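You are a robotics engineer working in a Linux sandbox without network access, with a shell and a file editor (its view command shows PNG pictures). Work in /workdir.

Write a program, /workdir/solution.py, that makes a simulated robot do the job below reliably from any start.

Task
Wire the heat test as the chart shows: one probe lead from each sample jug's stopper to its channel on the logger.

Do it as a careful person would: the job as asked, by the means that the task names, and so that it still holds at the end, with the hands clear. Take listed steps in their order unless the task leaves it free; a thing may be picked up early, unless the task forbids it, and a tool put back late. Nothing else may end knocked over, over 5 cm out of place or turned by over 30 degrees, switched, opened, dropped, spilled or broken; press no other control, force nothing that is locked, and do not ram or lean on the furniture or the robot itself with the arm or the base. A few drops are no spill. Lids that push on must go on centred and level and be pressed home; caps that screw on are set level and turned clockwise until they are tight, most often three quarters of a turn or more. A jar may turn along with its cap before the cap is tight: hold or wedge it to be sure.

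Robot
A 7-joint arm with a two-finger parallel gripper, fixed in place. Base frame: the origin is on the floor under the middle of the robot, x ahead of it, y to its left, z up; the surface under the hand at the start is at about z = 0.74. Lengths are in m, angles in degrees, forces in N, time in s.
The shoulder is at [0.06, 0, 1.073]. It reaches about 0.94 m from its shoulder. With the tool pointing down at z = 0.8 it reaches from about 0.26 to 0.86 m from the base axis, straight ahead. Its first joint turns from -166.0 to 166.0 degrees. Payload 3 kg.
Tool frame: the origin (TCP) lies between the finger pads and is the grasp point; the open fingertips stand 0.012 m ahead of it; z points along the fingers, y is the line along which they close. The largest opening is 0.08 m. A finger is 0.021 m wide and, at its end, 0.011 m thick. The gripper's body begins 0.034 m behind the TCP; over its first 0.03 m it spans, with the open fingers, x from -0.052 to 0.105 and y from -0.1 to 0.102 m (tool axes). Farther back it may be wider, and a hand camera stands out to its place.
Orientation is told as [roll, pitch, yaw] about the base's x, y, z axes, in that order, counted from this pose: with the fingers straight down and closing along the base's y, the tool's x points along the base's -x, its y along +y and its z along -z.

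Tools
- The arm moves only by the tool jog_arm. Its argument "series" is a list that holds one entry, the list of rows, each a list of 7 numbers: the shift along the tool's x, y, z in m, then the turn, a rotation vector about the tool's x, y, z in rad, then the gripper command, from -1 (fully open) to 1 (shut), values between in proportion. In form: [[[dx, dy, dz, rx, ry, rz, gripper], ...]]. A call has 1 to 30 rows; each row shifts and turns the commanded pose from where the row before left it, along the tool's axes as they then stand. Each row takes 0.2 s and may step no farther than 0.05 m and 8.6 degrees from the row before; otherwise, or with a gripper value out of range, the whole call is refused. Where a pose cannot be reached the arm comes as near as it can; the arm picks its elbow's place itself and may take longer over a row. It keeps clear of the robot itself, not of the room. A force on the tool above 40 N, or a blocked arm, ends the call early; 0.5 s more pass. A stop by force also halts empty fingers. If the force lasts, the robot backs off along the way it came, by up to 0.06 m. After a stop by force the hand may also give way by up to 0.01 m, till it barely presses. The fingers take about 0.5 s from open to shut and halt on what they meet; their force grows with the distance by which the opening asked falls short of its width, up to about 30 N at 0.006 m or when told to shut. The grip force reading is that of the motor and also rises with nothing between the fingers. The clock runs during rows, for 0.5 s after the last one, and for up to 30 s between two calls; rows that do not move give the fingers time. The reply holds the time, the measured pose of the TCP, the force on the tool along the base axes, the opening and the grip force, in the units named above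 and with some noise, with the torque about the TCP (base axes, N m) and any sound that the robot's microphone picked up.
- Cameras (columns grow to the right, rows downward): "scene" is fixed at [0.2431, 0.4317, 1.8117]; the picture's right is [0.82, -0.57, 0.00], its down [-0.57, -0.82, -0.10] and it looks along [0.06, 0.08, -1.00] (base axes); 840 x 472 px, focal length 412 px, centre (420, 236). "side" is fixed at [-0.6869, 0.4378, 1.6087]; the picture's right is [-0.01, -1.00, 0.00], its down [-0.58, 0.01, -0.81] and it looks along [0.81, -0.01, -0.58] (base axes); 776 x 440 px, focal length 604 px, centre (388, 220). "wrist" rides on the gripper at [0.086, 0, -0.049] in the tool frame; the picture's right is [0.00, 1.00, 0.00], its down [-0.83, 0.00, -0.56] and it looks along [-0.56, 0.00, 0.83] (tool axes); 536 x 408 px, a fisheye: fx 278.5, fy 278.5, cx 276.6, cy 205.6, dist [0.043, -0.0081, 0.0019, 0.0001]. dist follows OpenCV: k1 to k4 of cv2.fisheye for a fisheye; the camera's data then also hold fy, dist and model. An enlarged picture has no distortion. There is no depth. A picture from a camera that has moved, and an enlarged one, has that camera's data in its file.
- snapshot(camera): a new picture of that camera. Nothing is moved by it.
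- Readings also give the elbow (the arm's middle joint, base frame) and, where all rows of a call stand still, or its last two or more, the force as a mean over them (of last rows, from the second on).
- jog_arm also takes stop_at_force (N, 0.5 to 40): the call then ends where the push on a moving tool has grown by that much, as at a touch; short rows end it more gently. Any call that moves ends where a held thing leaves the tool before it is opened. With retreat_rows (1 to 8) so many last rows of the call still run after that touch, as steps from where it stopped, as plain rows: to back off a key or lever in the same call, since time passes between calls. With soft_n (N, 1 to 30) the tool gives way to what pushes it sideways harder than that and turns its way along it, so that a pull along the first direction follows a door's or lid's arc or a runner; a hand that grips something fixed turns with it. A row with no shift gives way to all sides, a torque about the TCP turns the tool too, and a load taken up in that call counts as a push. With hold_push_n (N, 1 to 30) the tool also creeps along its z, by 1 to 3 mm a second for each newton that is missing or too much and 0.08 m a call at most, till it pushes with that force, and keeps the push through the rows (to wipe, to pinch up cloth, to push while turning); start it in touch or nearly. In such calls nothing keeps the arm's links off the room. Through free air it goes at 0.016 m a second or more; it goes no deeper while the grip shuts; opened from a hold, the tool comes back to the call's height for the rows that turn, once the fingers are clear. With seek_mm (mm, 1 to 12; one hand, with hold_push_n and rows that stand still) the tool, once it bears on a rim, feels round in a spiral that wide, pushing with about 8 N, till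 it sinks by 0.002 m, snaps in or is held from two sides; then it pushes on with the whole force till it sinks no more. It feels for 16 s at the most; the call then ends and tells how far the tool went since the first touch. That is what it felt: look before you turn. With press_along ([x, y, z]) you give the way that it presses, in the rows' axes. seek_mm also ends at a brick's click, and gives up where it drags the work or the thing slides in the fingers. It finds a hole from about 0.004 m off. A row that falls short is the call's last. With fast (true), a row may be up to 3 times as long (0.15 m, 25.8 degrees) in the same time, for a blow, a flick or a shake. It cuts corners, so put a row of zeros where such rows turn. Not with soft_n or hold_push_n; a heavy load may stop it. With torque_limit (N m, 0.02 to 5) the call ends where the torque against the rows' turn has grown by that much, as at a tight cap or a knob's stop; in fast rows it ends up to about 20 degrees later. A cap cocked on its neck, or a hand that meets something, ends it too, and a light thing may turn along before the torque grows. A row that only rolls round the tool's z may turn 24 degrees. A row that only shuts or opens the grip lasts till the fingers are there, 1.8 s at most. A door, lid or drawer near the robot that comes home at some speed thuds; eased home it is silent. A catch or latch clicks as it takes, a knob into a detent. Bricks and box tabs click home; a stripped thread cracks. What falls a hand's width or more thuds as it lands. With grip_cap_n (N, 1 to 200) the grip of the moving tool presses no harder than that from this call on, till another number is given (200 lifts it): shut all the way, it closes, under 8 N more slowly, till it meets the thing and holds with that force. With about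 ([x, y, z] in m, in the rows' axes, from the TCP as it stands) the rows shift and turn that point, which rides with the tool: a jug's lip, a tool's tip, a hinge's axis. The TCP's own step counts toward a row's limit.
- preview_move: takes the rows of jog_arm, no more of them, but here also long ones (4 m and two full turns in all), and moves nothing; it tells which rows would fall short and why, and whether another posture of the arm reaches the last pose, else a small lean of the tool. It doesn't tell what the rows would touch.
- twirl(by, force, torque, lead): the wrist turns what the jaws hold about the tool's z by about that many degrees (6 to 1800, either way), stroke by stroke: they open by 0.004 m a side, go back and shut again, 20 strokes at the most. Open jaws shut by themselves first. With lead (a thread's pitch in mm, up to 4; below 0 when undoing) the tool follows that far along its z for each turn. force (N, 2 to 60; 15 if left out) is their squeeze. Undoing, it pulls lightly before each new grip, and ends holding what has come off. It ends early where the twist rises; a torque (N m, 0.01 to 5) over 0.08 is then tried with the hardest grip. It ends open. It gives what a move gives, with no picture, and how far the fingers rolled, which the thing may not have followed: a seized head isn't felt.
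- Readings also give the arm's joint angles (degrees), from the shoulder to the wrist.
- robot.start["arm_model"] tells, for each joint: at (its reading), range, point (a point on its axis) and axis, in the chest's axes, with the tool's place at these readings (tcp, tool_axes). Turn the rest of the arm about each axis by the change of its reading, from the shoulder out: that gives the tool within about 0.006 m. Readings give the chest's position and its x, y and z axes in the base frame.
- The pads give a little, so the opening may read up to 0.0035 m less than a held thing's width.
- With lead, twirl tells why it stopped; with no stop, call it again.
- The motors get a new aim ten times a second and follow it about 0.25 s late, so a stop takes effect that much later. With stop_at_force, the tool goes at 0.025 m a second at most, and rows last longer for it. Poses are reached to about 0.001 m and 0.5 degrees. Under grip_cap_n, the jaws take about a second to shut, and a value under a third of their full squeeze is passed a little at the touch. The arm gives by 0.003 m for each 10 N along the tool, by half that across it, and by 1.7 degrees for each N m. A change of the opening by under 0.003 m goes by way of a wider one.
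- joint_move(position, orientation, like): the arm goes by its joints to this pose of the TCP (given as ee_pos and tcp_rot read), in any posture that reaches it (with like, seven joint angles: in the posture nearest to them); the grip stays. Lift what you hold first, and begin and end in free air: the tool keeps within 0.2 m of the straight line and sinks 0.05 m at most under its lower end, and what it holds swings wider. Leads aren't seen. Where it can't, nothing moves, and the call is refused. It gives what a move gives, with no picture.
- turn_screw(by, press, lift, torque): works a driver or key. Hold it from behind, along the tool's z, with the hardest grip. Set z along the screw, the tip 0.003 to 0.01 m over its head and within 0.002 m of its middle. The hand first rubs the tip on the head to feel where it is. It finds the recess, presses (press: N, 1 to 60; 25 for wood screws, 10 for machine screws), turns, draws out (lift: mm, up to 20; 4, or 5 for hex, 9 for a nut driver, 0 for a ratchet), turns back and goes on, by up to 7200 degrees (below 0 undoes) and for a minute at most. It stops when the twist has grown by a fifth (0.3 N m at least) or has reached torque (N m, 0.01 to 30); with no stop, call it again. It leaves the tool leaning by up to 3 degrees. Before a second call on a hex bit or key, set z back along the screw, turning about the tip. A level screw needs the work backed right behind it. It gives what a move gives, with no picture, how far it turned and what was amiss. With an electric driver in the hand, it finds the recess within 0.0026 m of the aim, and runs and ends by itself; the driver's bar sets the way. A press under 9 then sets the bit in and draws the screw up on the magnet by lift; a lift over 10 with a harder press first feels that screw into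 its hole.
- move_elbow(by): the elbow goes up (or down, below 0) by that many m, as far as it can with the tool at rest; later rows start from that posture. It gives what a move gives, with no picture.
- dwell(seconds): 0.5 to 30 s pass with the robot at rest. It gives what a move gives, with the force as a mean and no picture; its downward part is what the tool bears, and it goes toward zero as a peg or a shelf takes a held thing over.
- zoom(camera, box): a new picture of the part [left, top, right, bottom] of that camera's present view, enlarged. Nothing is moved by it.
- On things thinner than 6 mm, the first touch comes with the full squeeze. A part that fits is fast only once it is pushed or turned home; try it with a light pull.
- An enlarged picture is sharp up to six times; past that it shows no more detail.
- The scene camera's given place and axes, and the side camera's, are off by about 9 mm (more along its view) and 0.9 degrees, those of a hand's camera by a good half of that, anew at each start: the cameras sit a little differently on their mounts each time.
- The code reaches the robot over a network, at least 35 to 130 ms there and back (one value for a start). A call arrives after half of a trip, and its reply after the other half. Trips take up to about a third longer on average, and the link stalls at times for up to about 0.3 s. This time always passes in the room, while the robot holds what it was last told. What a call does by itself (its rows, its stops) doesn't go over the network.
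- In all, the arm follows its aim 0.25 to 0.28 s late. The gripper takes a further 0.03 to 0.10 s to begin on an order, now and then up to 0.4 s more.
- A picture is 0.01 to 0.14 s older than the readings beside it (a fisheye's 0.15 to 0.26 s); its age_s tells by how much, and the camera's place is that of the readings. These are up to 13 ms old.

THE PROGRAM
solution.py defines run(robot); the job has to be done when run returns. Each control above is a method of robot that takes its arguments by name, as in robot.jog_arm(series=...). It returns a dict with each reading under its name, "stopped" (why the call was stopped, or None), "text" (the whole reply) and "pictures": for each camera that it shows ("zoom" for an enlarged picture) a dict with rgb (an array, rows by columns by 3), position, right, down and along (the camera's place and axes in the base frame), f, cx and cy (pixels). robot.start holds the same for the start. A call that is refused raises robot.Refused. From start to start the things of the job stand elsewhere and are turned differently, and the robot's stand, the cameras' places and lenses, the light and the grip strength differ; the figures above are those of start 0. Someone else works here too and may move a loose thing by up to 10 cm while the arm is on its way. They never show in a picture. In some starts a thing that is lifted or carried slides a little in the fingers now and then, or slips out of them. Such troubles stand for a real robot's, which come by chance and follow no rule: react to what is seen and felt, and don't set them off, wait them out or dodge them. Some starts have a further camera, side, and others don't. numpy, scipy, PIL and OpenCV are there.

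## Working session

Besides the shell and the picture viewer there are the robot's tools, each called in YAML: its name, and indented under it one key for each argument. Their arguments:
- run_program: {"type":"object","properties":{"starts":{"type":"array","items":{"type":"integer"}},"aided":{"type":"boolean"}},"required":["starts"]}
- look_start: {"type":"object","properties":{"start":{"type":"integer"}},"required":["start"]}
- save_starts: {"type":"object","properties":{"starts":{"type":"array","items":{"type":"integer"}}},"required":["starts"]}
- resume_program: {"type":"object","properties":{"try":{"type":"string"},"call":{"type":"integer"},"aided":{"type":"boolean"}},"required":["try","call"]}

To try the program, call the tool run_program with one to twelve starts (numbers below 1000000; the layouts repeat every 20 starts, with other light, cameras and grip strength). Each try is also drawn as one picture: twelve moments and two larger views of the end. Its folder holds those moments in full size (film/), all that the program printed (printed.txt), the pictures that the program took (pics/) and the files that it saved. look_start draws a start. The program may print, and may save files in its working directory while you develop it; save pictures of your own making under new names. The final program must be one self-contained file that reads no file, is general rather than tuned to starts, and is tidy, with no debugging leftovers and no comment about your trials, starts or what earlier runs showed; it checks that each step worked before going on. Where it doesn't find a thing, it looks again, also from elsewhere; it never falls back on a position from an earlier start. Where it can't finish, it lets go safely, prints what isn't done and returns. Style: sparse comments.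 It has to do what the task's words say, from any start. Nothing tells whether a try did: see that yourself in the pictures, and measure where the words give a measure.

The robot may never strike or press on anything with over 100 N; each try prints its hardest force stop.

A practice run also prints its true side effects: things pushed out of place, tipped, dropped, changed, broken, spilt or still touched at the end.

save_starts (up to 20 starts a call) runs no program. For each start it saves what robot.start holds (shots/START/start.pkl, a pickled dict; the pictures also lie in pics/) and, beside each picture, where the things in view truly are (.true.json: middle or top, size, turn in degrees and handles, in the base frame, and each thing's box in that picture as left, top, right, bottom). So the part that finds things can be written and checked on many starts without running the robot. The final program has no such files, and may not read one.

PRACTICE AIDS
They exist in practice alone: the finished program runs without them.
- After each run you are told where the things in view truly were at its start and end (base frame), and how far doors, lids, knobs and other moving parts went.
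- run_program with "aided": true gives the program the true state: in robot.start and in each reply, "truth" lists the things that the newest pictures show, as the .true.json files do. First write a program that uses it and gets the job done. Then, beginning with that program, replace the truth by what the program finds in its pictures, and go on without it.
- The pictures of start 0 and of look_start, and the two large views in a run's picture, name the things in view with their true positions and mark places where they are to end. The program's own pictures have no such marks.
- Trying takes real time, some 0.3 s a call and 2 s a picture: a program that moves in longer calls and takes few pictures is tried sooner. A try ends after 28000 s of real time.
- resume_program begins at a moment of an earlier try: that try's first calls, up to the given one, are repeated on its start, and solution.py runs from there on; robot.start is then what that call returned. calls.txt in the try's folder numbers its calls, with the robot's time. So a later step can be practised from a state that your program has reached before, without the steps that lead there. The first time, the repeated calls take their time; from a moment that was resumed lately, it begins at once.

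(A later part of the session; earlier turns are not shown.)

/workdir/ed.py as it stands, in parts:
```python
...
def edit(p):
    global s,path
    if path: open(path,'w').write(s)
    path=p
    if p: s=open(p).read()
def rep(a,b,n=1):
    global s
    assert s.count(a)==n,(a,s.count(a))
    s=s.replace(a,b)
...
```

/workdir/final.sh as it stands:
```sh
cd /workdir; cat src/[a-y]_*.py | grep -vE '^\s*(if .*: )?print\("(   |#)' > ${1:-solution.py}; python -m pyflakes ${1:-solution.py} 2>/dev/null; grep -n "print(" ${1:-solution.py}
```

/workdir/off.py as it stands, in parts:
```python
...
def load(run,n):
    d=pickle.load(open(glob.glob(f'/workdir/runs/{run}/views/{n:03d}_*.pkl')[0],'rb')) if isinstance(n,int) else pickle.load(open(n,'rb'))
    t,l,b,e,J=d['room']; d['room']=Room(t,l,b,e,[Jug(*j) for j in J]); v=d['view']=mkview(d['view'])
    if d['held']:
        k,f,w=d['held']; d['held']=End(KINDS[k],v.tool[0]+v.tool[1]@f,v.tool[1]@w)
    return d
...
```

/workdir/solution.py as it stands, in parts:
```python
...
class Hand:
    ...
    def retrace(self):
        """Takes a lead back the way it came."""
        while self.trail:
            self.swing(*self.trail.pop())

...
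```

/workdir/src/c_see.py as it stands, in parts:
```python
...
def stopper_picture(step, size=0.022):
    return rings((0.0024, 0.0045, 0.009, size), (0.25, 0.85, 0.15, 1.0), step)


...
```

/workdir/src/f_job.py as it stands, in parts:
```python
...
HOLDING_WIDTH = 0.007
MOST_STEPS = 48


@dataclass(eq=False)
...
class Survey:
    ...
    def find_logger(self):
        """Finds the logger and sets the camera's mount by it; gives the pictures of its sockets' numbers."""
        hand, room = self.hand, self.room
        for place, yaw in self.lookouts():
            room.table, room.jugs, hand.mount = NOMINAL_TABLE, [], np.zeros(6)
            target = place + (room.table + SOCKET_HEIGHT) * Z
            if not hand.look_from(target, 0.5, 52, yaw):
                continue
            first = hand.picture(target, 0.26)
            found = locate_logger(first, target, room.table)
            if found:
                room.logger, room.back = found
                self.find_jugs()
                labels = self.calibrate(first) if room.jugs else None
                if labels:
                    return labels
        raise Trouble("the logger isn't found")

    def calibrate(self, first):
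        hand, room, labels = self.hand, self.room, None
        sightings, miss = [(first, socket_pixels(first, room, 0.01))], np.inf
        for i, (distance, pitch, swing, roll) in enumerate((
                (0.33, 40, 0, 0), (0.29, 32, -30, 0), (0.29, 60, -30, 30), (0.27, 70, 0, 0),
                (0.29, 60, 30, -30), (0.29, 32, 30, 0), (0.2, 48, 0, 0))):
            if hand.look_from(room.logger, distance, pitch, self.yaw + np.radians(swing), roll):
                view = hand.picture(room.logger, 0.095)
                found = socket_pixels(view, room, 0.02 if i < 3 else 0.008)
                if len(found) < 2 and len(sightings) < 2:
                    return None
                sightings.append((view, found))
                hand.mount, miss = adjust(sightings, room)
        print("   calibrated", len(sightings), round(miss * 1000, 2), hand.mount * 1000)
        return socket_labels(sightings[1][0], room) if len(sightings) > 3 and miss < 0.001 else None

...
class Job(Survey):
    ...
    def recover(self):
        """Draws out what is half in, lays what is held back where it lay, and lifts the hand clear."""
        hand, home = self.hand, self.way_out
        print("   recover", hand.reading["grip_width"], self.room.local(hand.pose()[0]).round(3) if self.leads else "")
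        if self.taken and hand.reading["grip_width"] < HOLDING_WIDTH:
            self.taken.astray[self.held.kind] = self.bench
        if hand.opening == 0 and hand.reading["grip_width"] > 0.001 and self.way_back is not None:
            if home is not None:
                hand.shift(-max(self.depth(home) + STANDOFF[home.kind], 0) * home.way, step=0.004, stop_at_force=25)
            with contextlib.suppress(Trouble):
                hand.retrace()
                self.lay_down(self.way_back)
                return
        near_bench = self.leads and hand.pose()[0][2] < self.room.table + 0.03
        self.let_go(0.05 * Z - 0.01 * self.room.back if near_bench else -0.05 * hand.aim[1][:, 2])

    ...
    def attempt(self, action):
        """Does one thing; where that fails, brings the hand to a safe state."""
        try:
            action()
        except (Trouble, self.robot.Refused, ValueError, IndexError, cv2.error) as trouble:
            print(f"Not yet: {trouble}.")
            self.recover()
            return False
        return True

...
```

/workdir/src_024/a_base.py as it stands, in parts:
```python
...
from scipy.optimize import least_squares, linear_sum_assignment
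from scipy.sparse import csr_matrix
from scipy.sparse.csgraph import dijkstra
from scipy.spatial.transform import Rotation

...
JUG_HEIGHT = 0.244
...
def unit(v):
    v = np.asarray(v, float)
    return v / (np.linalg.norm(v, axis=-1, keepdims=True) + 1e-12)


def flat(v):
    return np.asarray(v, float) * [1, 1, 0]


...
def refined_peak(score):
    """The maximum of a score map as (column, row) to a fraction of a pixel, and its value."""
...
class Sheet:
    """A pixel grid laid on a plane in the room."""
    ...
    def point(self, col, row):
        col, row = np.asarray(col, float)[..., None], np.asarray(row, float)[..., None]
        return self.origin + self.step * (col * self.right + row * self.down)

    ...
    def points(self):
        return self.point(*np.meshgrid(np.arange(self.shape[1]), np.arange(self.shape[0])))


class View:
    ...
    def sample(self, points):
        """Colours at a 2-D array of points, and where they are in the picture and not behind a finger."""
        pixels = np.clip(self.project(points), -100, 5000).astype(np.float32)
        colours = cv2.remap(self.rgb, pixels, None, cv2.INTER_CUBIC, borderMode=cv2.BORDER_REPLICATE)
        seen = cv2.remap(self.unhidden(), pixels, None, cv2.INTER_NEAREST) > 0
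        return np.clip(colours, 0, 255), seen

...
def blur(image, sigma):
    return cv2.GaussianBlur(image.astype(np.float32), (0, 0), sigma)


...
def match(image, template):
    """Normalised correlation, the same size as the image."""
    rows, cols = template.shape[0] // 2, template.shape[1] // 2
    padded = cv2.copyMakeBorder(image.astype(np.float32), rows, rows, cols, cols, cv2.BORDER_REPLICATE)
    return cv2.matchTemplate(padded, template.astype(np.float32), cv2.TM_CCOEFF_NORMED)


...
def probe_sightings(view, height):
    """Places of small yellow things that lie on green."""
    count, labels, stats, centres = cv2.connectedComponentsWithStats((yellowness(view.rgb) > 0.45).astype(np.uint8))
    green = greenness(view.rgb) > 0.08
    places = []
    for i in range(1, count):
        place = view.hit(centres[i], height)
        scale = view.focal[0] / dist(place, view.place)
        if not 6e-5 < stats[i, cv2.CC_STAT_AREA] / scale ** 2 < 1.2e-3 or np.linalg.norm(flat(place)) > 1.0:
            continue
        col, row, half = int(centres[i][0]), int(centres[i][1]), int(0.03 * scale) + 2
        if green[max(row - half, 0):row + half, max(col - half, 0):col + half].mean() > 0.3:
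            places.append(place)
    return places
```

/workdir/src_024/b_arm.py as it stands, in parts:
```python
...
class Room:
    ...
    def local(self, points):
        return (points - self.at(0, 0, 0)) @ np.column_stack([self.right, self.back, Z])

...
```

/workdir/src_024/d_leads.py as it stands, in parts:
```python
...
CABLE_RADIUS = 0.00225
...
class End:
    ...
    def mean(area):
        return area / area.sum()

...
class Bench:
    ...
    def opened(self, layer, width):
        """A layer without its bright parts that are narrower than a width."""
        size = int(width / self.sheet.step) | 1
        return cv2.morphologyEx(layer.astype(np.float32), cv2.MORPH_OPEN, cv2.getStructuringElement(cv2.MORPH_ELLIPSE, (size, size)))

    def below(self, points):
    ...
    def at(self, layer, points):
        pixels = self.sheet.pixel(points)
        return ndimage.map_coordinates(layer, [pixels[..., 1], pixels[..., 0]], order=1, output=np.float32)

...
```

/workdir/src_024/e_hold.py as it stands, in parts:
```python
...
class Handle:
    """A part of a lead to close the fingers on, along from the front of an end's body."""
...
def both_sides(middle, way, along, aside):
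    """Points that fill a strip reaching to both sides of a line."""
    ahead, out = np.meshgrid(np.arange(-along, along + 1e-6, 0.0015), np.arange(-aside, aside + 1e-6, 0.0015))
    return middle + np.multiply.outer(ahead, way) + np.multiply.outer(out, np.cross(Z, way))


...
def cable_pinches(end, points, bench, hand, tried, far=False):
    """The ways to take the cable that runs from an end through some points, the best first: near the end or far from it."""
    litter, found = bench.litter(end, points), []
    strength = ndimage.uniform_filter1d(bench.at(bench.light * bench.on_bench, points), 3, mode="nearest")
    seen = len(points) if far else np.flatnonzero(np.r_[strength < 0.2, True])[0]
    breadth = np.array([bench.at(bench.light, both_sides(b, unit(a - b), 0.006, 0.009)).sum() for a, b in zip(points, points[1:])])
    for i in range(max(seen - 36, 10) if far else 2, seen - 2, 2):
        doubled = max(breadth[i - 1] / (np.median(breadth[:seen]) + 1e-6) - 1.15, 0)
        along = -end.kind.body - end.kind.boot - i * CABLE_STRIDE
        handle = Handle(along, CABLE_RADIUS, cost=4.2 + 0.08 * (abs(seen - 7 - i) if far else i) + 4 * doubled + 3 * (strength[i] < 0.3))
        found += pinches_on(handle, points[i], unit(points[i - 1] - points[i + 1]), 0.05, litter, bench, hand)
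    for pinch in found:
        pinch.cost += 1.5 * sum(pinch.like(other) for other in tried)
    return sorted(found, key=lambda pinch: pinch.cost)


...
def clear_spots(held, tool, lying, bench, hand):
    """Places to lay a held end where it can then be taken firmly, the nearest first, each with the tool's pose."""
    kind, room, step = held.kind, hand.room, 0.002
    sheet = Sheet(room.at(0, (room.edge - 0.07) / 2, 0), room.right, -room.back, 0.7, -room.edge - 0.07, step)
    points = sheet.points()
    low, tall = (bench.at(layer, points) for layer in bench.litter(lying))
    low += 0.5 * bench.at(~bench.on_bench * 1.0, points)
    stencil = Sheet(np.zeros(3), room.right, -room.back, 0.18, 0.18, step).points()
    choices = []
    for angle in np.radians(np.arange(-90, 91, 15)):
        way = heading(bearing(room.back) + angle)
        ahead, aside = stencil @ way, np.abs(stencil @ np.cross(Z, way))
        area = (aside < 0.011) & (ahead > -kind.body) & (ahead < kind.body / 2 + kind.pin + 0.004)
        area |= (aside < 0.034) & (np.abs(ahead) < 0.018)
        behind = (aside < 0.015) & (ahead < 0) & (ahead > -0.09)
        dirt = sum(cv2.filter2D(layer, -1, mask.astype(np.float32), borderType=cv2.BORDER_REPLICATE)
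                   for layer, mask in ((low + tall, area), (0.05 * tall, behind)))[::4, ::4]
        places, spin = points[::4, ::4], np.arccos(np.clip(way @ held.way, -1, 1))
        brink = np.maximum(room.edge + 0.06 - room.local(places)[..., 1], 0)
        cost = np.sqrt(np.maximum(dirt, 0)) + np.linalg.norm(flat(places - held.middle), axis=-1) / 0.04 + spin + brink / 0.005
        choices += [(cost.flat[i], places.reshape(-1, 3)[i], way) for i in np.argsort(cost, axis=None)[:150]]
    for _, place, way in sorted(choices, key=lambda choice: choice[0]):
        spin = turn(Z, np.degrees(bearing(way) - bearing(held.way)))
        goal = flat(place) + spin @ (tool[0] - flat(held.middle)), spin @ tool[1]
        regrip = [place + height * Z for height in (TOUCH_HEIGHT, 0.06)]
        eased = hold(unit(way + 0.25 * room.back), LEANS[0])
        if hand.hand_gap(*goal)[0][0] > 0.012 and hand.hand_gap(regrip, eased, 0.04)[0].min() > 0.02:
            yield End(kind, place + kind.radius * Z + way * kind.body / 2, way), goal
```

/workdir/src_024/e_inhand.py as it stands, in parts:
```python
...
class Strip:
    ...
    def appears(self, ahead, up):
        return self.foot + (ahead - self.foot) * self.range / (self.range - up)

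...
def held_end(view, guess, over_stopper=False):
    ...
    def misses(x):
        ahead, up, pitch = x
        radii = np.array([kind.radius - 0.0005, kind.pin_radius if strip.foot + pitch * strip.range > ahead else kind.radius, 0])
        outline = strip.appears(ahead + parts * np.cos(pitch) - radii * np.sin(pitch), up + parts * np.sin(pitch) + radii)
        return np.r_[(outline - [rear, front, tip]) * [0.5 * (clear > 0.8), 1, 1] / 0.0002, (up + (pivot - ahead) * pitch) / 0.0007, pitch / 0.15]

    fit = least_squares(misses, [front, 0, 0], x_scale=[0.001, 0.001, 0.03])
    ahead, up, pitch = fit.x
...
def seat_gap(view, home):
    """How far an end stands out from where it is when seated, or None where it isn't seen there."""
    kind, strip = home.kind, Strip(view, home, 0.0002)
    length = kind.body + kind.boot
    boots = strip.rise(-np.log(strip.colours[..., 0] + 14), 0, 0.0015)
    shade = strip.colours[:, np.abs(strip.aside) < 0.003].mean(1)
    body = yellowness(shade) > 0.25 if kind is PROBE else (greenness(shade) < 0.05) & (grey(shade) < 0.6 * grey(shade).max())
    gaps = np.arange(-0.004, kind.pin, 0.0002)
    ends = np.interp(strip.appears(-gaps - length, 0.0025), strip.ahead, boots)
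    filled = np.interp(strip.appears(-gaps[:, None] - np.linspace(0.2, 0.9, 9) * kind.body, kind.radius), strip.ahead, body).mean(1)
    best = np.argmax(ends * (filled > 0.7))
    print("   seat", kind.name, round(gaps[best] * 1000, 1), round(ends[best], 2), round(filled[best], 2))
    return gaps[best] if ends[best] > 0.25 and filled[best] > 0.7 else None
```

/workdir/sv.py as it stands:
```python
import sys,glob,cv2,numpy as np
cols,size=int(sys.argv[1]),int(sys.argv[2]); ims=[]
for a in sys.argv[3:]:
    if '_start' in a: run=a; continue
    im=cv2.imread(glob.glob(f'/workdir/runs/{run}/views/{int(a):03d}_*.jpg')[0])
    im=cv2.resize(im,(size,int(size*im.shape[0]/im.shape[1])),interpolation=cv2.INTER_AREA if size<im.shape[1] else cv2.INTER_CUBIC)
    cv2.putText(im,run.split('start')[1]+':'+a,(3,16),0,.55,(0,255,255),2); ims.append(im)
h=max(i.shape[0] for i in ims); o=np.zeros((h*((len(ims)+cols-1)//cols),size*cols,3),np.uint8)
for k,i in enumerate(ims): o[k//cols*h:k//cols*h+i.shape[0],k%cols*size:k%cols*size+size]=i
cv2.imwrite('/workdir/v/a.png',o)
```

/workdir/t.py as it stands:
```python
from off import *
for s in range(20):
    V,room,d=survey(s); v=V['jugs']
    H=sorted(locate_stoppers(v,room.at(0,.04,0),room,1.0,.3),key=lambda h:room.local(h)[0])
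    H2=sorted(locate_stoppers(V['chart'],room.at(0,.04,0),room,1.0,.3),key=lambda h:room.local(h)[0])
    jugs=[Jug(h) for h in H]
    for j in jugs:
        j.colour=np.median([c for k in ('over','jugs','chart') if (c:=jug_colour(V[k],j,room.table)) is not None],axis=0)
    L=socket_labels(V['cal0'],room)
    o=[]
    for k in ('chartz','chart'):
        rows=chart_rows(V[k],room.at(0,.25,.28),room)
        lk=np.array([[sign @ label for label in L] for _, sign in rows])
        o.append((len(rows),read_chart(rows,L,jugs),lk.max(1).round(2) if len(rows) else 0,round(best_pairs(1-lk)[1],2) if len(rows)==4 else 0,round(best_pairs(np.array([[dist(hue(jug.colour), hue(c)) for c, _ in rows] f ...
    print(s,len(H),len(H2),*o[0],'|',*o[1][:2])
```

```bash
cd /workdir && cat > t20.py <<'E'
from off import *
rows=[]
for f in sorted(glob.glob('runs/02[1-4]_*/views/*_line_up.pkl')):
    d=load(None,f); v,room=d['view'],d['room']; hole=d['args'][0]; step=0.0003
    sheet = Sheet(flat(hole) + (room.table + JUG_HEIGHT) * Z, room.right, -room.back, 0.07, 0.07, step)
    colours, seen = v.sample(sheet.points()); blue=colours[...,2]
    score = match(blue, stopper_picture(step)) * seen * (blur(blue, 0.004 / step) < 0.8 * blur(blue, 0.013 / step))
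    p,val=refined_peak(score)
    rr,cc=np.mgrid[:score.shape[0],:score.shape[1]]
    second=np.where(np.hypot(rr-p[1],cc-p[0])*step>0.008,score,0).max()
    rows.append((val,f,(room.local(sheet.point(*p))-room.local(hole))*1000,second))
rows.sort(key=lambda r:r[0])
for r in rows[:14]: print(round(r[0],2),r[1],r[2].round(1),round(r[3],2))
print(len(rows), np.abs([r[2] for r in rows]).max(0), max(r[3] for r in rows))
E
python t20.py
```

```text
0.41 runs/023_start2/views/040_line_up.pkl [0.6 0.3 0. ] 0.37
0.51 runs/023_start2/views/230_line_up.pkl [0.8 0.3 0. ] 0.35
0.51 runs/023_start2/views/218_line_up.pkl [1.  0.5 0. ] 0.35
0.51 runs/023_start2/views/206_line_up.pkl [0.9 0.3 0. ] 0.35
0.52 runs/023_start2/views/346_line_up.pkl [0.8 0.3 0. ] 0.34
0.52 runs/023_start2/views/322_line_up.pkl [0.9 0.2 0. ] 0.34
0.53 runs/023_start2/views/194_line_up.pkl [0.6 0.3 0. ] 0.35
0.53 runs/023_start2/views/358_line_up.pkl [0.7 0.2 0. ] 0.35
0.53 runs/023_start2/views/334_line_up.pkl [0.9 0.5 0. ] 0.34
0.53 runs/023_start2/views/370_line_up.pkl [0.7 0.3 0. ] 0.34
0.53 runs/023_start2/views/406_line_up.pkl [0.9 0.7 0. ] 0.34
0.53 runs/023_start2/views/394_line_up.pkl [0.9 0.7 0. ] 0.34
0.53 runs/023_start2/views/382_line_up.pkl [0.8 0.6 0. ] 0.35
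0.54 runs/023_start2/views/428_line_up.pkl [0.6 0.6 0. ] 0.34
138 [1.6276 2.1868 0.    ] 0.44977048
```

```bash
cd /workdir && sed -i 's/for r in rows\[:14\]/for r in [r for r in rows if "023_start2" not in r[1]][:10]/' t20.py && python t20.py && python sv.py 3 400 023_start2 40 230 346
```

```text
0.67 runs/024_start8/views/048_line_up.pkl [-0.2 -0.3  0. ] 0.45
0.77 runs/024_start16/views/063_line_up.pkl [-0.3  0.2  0. ] 0.27
0.77 runs/024_start16/views/071_line_up.pkl [-0.3  0.3  0. ] 0.26
0.78 runs/024_start16/views/050_line_up.pkl [-0.5  0.7  0. ] 0.25
0.79 runs/021_start37/views/057_line_up.pkl [0.1 0.7 0. ] 0.28
0.8 runs/024_start6/views/040_line_up.pkl [ 0.9 -0.3  0. ] 0.3
0.87 runs/023_start6/views/040_line_up.pkl [0.5 0.1 0. ] 0.3
0.87 runs/024_start16/views/101_line_up.pkl [-0.2  0.2  0. ] 0.25
0.89 runs/024_start16/views/079_line_up.pkl [ 0.2 -0.3  0. ] 0.31
0.9 runs/024_start2/views/052_line_up.pkl [ 0.6 -0.   0. ] 0.28
138 [1.6276 2.1868 0.    ] 0.44977048
```

View /workdir/v/a.png

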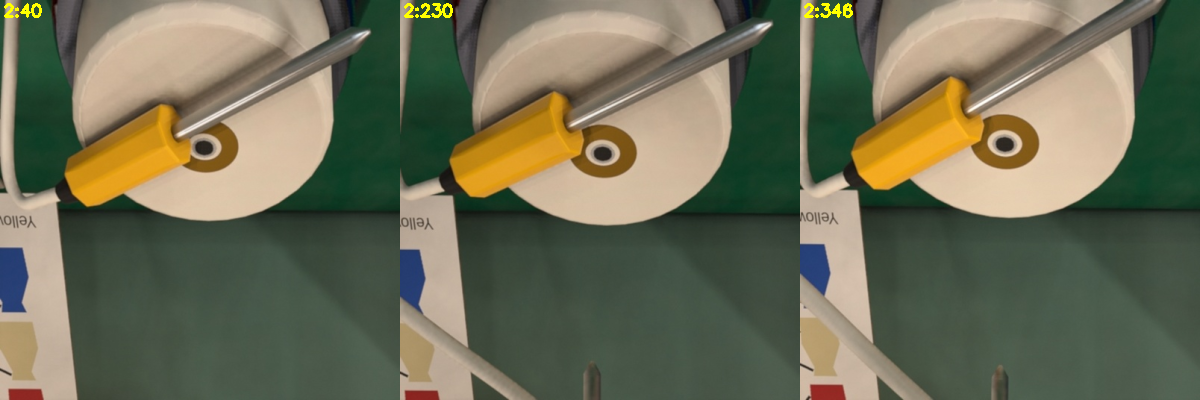

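```bash
cd /workdir && sh final.sh && python -c "import solution" && wc -l solution.py && awk 'length>125{print FILENAME": "FNR": "length}' solution.py && grep -n "#" solution.py && python - <<'E'
import ast,re
src=open('/workdir/solution.py').read()
t=ast.parse(src)
names=[n.name for n in ast.walk(t) if isinstance(n,(ast.FunctionDef,ast.ClassDef))]
names+=[x.id for n in t.body if isinstance(n,ast.Assign) for tg in n.targets for x in ast.walk(tg) if isinstance(x,ast.Name)]
names+=[(a.asname or a.name) for n in t.body if isinstance(n,(ast.Import,ast.ImportFrom)) for a in n.names]
for n in set(names):
    if len(re.findall(r'\b'+n+r'\b',src))<2: print('unused',n)
for f in ast.walk(t):
    if isinstance(f,ast.FunctionDef):
        st={x.id for x in ast.walk(f) if isinstance(x,ast.Name) and isinstance(x.ctx,ast.Store)}|{a.arg for a in f.args.args}
        ld={x.id for x in ast.walk(f) if isinstance(x,ast.Name) and isinstance(x.ctx,ast.Load)}
        u=st-ld-{'_','self'}
        if u: print(f.name,u)
E
```

```text
1843:            print(f"Not yet: {trouble}.")
1865:            print("Not done: no lead has been wired.")
1868:                print(f"Not done: the {kind.name} for channel {lead.jug.channel + 1} isn't in.")
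1870:                print(f"The {kind.name} for channel {lead.jug.channel + 1} was put in, but not seen seated at the end.")
1872:            print("All leads are wired as the chart shows.")
1878 solution.py
solution.py: 827: 133
solution.py: 1074: 131
solution.py: 1078: 137
solution.py: 1130: 127
solution.py: 1223: 129
solution.py: 1225: 146
solution.py: 1249: 132
33:# ---------------------------------------------------------------- geometry
93:# ---------------------------------------------------------------- pictures
222:# ---------------------------------------------------------------- the room and the arm
580:# ---------------------------------------------------------------- finding the logger and the jugs
663:# ---------------------------------------------------------------- reading the chart
737:# ---------------------------------------------------------------- finding the leads
967:# ---------------------------------------------------------------- choosing how to take hold
1031:    # An end that the fingers turn square also slides forward.
1141:# ---------------------------------------------------------------- seeing an end in the fingers or in its hole
1254:# ---------------------------------------------------------------- the job
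1652:            # Beside the ring round the hole, the point shows against plain white.
unused dijkstra
unused csr_matrix
unused run
probe_sightings {'labels'}
calibrate {'labels'}
```

```bash
cd /workdir && python - <<'E'
from ed import *
edit('src/a_base.py')
rep('from scipy.sparse import csr_matrix\nfrom scipy.sparse.csgraph import dijkstra\n','')
rep('count, labels, stats, centres = cv2.connectedComponentsWithStats((yellowness','count, _, stats, centres = cv2.connectedComponentsWithStats((yellowness')
edit('src/d_leads.py')
rep('''        size = int(width / self.sheet.step) | 1
        return cv2.morphologyEx(layer.astype(np.float32), cv2.MORPH_OPEN, cv2.getStructuringElement(cv2.MORPH_ELLIPSE, (size, size)))
''','''        disc = cv2.getStructuringElement(cv2.MORPH_ELLIPSE, (int(width / self.sheet.step) | 1,) * 2)
        return cv2.morphologyEx(layer.astype(np.float32), cv2.MORPH_OPEN, disc)
''')
edit('src/e_hold.py')
rep('''    breadth = np.array([bench.at(bench.light, both_sides(b, unit(a - b), 0.006, 0.009)).sum() for a, b in zip(points, points[1:])])
''','''    breadth = np.array([bench.at(bench.light, both_sides(b, unit(a - b), 0.006, 0.009)).sum()
                        for a, b in zip(points, points[1:])])
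''')
rep('''        handle = Handle(along, CABLE_RADIUS, cost=4.2 + 0.08 * (abs(seen - 7 - i) if far else i) + 4 * doubled + 3 * (strength[i] < 0.3))
''','''        cost = 4.2 + 0.08 * (abs(seen - 7 - i) if far else i) + 4 * doubled + 3 * (strength[i] < 0.3)
        handle = Handle(along, CABLE_RADIUS, cost=cost)
''')
rep('''        cost = np.sqrt(np.maximum(dirt, 0)) + np.linalg.norm(flat(places - held.middle), axis=-1) / 0.04 + spin + brink / 0.005
''','''        moves = np.linalg.norm(flat(places - held.middle), axis=-1)
        cost = np.sqrt(np.maximum(dirt, 0)) + moves / 0.04 + spin + brink / 0.005
''')
edit('src/e_inhand.py')
rep('''        radii = np.array([kind.radius - 0.0005, kind.pin_radius if strip.foot + pitch * strip.range > ahead else kind.radius, 0])
''','''        face_seen = strip.foot + pitch * strip.range > ahead
        radii = np.array([kind.radius - 0.0005, kind.pin_radius if face_seen else kind.radius, 0])
''')
rep('''        return np.r_[(outline - [rear, front, tip]) * [0.5 * (clear > 0.8), 1, 1] / 0.0002, (up + (pivot - ahead) * pitch) / 0.0007, pitch / 0.15]
''','''        return np.r_[(outline - [rear, front, tip]) * [0.5 * (clear > 0.8), 1, 1] / 0.0002,
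                     (up + (pivot - ahead) * pitch) / 0.0007, pitch / 0.15]
''')
rep('''    filled = np.interp(strip.appears(-gaps[:, None] - np.linspace(0.2, 0.9, 9) * kind.body, kind.radius), strip.ahead, body).mean(1)
''','''    along_body = -gaps[:, None] - np.linspace(0.2, 0.9, 9) * kind.body
    filled = np.interp(strip.appears(along_body, kind.radius), strip.ahead, body).mean(1)
''')
edit('src/f_job.py')
rep('hand, room, labels = self.hand, self.room, None','hand, room = self.hand, self.room')
rep('''MOST_STEPS = 48
''','''MOST_STEPS = 48
SETBACKS = (Trouble, ValueError, IndexError, cv2.error)
''')
rep('''        except (Trouble, self.robot.Refused, ValueError, IndexError, cv2.error) as trouble:
            print(f"Not yet: {trouble}.")
            self.recover()
''','''        except (*SETBACKS, self.robot.Refused) as trouble:
            print(f"Not yet: {trouble}.")
            with contextlib.suppress(*SETBACKS, self.robot.Refused):
                self.recover()
''')
rep('''            with contextlib.suppress(Trouble):
                hand.retrace()''','''            with contextlib.suppress(Trouble, self.robot.Refused):
                hand.retrace()''')
edit(None)
E
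sed -n 1,60p mock.py; sh final.sh && python -c "import solution" && awk 'length>125{print FILENAME": "FNR": "length}' solution.py
```

```text
# kinematic stand-in: only to shake Python errors out of the rarely used paths
import sys,random,builtins,traceback,collections
from off import *
import off
G=off.__dict__; D=pickle.load(open('ends.pkl','rb'))
class Fake:
    class Refused(Exception): pass
    def __init__(s,n):
        s.start=pickle.load(open(f'shots/{n}/start.pkl','rb')); s.arm=Arm(s.start); s.q=np.radians(s.start['joint angles'])
        s.p=np.array(s.start['ee_pos']); s.R=Rotation.from_euler('xyz',s.start['tcp_rot'],degrees=True).as_matrix()@FINGERS_DOWN; s.w=.08; s.t=0
    def r(s,stop=None,heard=None):
        s.t+=1; s.q=s.arm.solve(s.p,s.R,s.q)[0][0]
        return {'time':s.t,'ee_pos':s.p.tolist(),'tcp_rot':Rotation.from_matrix(s.R@FINGERS_DOWN).as_euler('xyz',degrees=True).tolist(),'ft_force':list(np.random.normal(0,.9,3)),'moment':[0,0,0],'grip_width':s.w,'joint angles':np.degrees(s.q).tolist(),'stopped':stop,'heard':heard,'pictures':{}}
    def jog_arm(s,series,**o):
        assert 1<=len(series[0])<=30; json.dumps([series,o]); stop=None
        for row in series[0]:
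            assert np.linalg.norm(row[:3])<=.05 and np.linalg.norm(row[3:6])<=.15 and -1<=row[6]<=1,row
            s.p=s.p+s.R@row[:3]; s.R=s.R@Rotation.from_rotvec(row[3:6]).as_matrix(); w=(1-row[6])*.04
            if w>0: s.w=w
            elif s.w>.013 and s.w!=.028: s.w=random.choice([.0107]*40+[0,.028,.0035])
            if 'stop_at_force' in o and (random.random()<.002 or s.p[2]<.7555): stop='asked'; break
        return s.r(stop,'snap' if o.get('stop_at_force',0)>15 and random.random()<.6 else None)
    def joint_move(s,position,orientation,like):
        s.p=np.array(position); s.R=Rotation.from_euler('xyz',orientation,degrees=True).as_matrix()@FINGERS_DOWN; s.q=np.radians(like)
        if s.w<.013 and random.random()<.02: s.w=0; return s.r('left the tool')
        return s.r()
    def dwell(s,seconds): return s.r()
n=int(sys.argv[1]); random.seed(int(sys.argv[2])); V,room0,d=survey(n); (t,l,b,e,J),E,a=D[n]
def fake_survey(self):
    r=self.room; r.table,r.logger,r.back=t,l,b; r.jugs=[Jug(h,np.ones(3),i) for i,h in enumerate(J)]; self.find_leads()
Survey.survey=fake_survey
Hand.picture=lambda self,*a:V['top0']
G['locate_stoppers']=lambda v,around,room,w,*a:[h for h in J if w>.5 or dist(h,around)<.03 and random.random()<.9]
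G['held_end']=lambda v,g,*a:g if random.random()<.95 else None
G['sight_socket']=lambda v,s,r:s if random.random()<.9 else None
_sg=G['seat_gap']; G['seat_gap']=lambda v,h:(_sg(v,h),random.choice([0,0,0,.006,None]))[1]
Bench.covered=lambda s,e:random.random()<.1
_ends=Bench.ends; cache={}
def ends(self,k):
    if k not in cache: cache[k]=_ends(self,k)
    return [End(k,x.front,x.way,x.score) for x in cache[k]][:3 if lose[0] else 9]
Bench.ends=ends; lose=[0]
_tr=Survey.track
def track(self): lose[0]=random.random()<.15; r=_tr(self); return [] if random.random()<.15 else r
Survey.track=track
_p=G['pinches']; G['pinches']=lambda *a:[] if random.random()<.12 else _p(*a)
said=collections.Counter(); G['print']=lambda *a,**k:said.update([' '.join(str(x) for x in a[:2] if isinstance(x,(str,Exception))).strip()[:50]])
t0=time.time(); run(Fake(n)); builtins.print(dict(said),round(time.time()-t0))
1848:            print(f"Not yet: {trouble}.")
1871:            print("Not done: no lead has been wired.")
1874:                print(f"Not done: the {kind.name} for channel {lead.jug.channel + 1} isn't in.")
1876:                print(f"The {kind.name} for channel {lead.jug.channel + 1} was put in, but not seen seated at the end.")
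1878:            print("All leads are wired as the chart shows.")
```

```bash
cd /workdir && sed -i 's/lambda v,around,room,w,\*a:/lambda v,around,room,w,*a,**k:/' mock.py && (timeout 500 python mock.py 3 1 > m1.txt 2>&1 & timeout 500 python mock.py 11 2 > m2.txt 2>&1; wait); cat m1.txt m2.txt | cut -c1-1500; python t.py 2>/dev/null | head -1
```

```text
{'#': 44, 'refit': 35, 'skew': 35, 'pinch': 25, 'down': 38, 'closed': 38, 'tow': 140, 'laid at': 17, 'moved plug': 16, 'drag': 7, "Not yet: the arm can't get at the lead.": 6, 'recover': 12, 'pinch firm': 13, "Not yet: the socket can't be seen.": 2, 'heard snap': 11, 'socket': 4, 'peck': 8, 'ease': 11, 'push': 11, 'STOP left the tool': 1, 'Not yet: the arm was stopped: left the tool.': 1, 'moved probe': 1, 'Not yet: the end sits badly in the fingers.': 1, 'Not yet: the fingers missed the lead.': 2, 'seat plug': 8, 'seat probe': 8, 'All leads are wired as the chart shows.': 1} 269
{'#': 48, 'drag': 17, 'pinch': 29, 'down': 44, 'closed': 43, 'refit': 33, 'skew': 32, 'tow': 135, 'laid at': 14, 'moved plug': 8, "Not yet: the hand can't get down to the bench.": 1, 'recover': 13, 'pinch firm': 15, "Not yet: the socket can't be seen.": 2, 'STOP left the tool': 4, 'socket': 3, 'peck': 5, 'ease': 9, 'push': 9, 'heard snap': 7, 'Not yet: the fingers missed the lead.': 1, 'Not yet: the arm was stopped: left the tool.': 3, "Not yet: the arm can't get at the lead.": 4, "Not yet: the stopper's hole can't be seen.": 2, 'moved probe': 5, "Not done: the probe for channel 1 isn't in.": 1, "Not done: the plug for channel 3 isn't in.": 1, "Not done: the probe for channel 3 isn't in.": 1} 252
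0 4 4 4 [1, 3, 0, 2] [0.97 0.97 0.97 0.97] 0.78 0.39 | 4 [1, 3, 0, 2]
```

```bash
cd /workdir && sh final.sh >/dev/null && cp solution.py final_025.py && md5sum solution.py && tail -12 solution.py && grep -c "open(" solution.py
```

```text
d825569dd7f432136bb4f41a73dac4e5  solution.py
            if kind not in lead.seated:
                print(f"Not done: the {kind.name} for channel {lead.jug.channel + 1} isn't in.")
            elif not self.undone() and (lead, kind) not in self.confirmed:
                print(f"The {kind.name} for channel {lead.jug.channel + 1} was put in, but not seen seated at the end.")
        if len(self.confirmed) == 2 * CHANNELS:
            print("All leads are wired as the chart shows.")


def run(robot):
    job = Job(robot)
    job.work()
    job.report()
0
```

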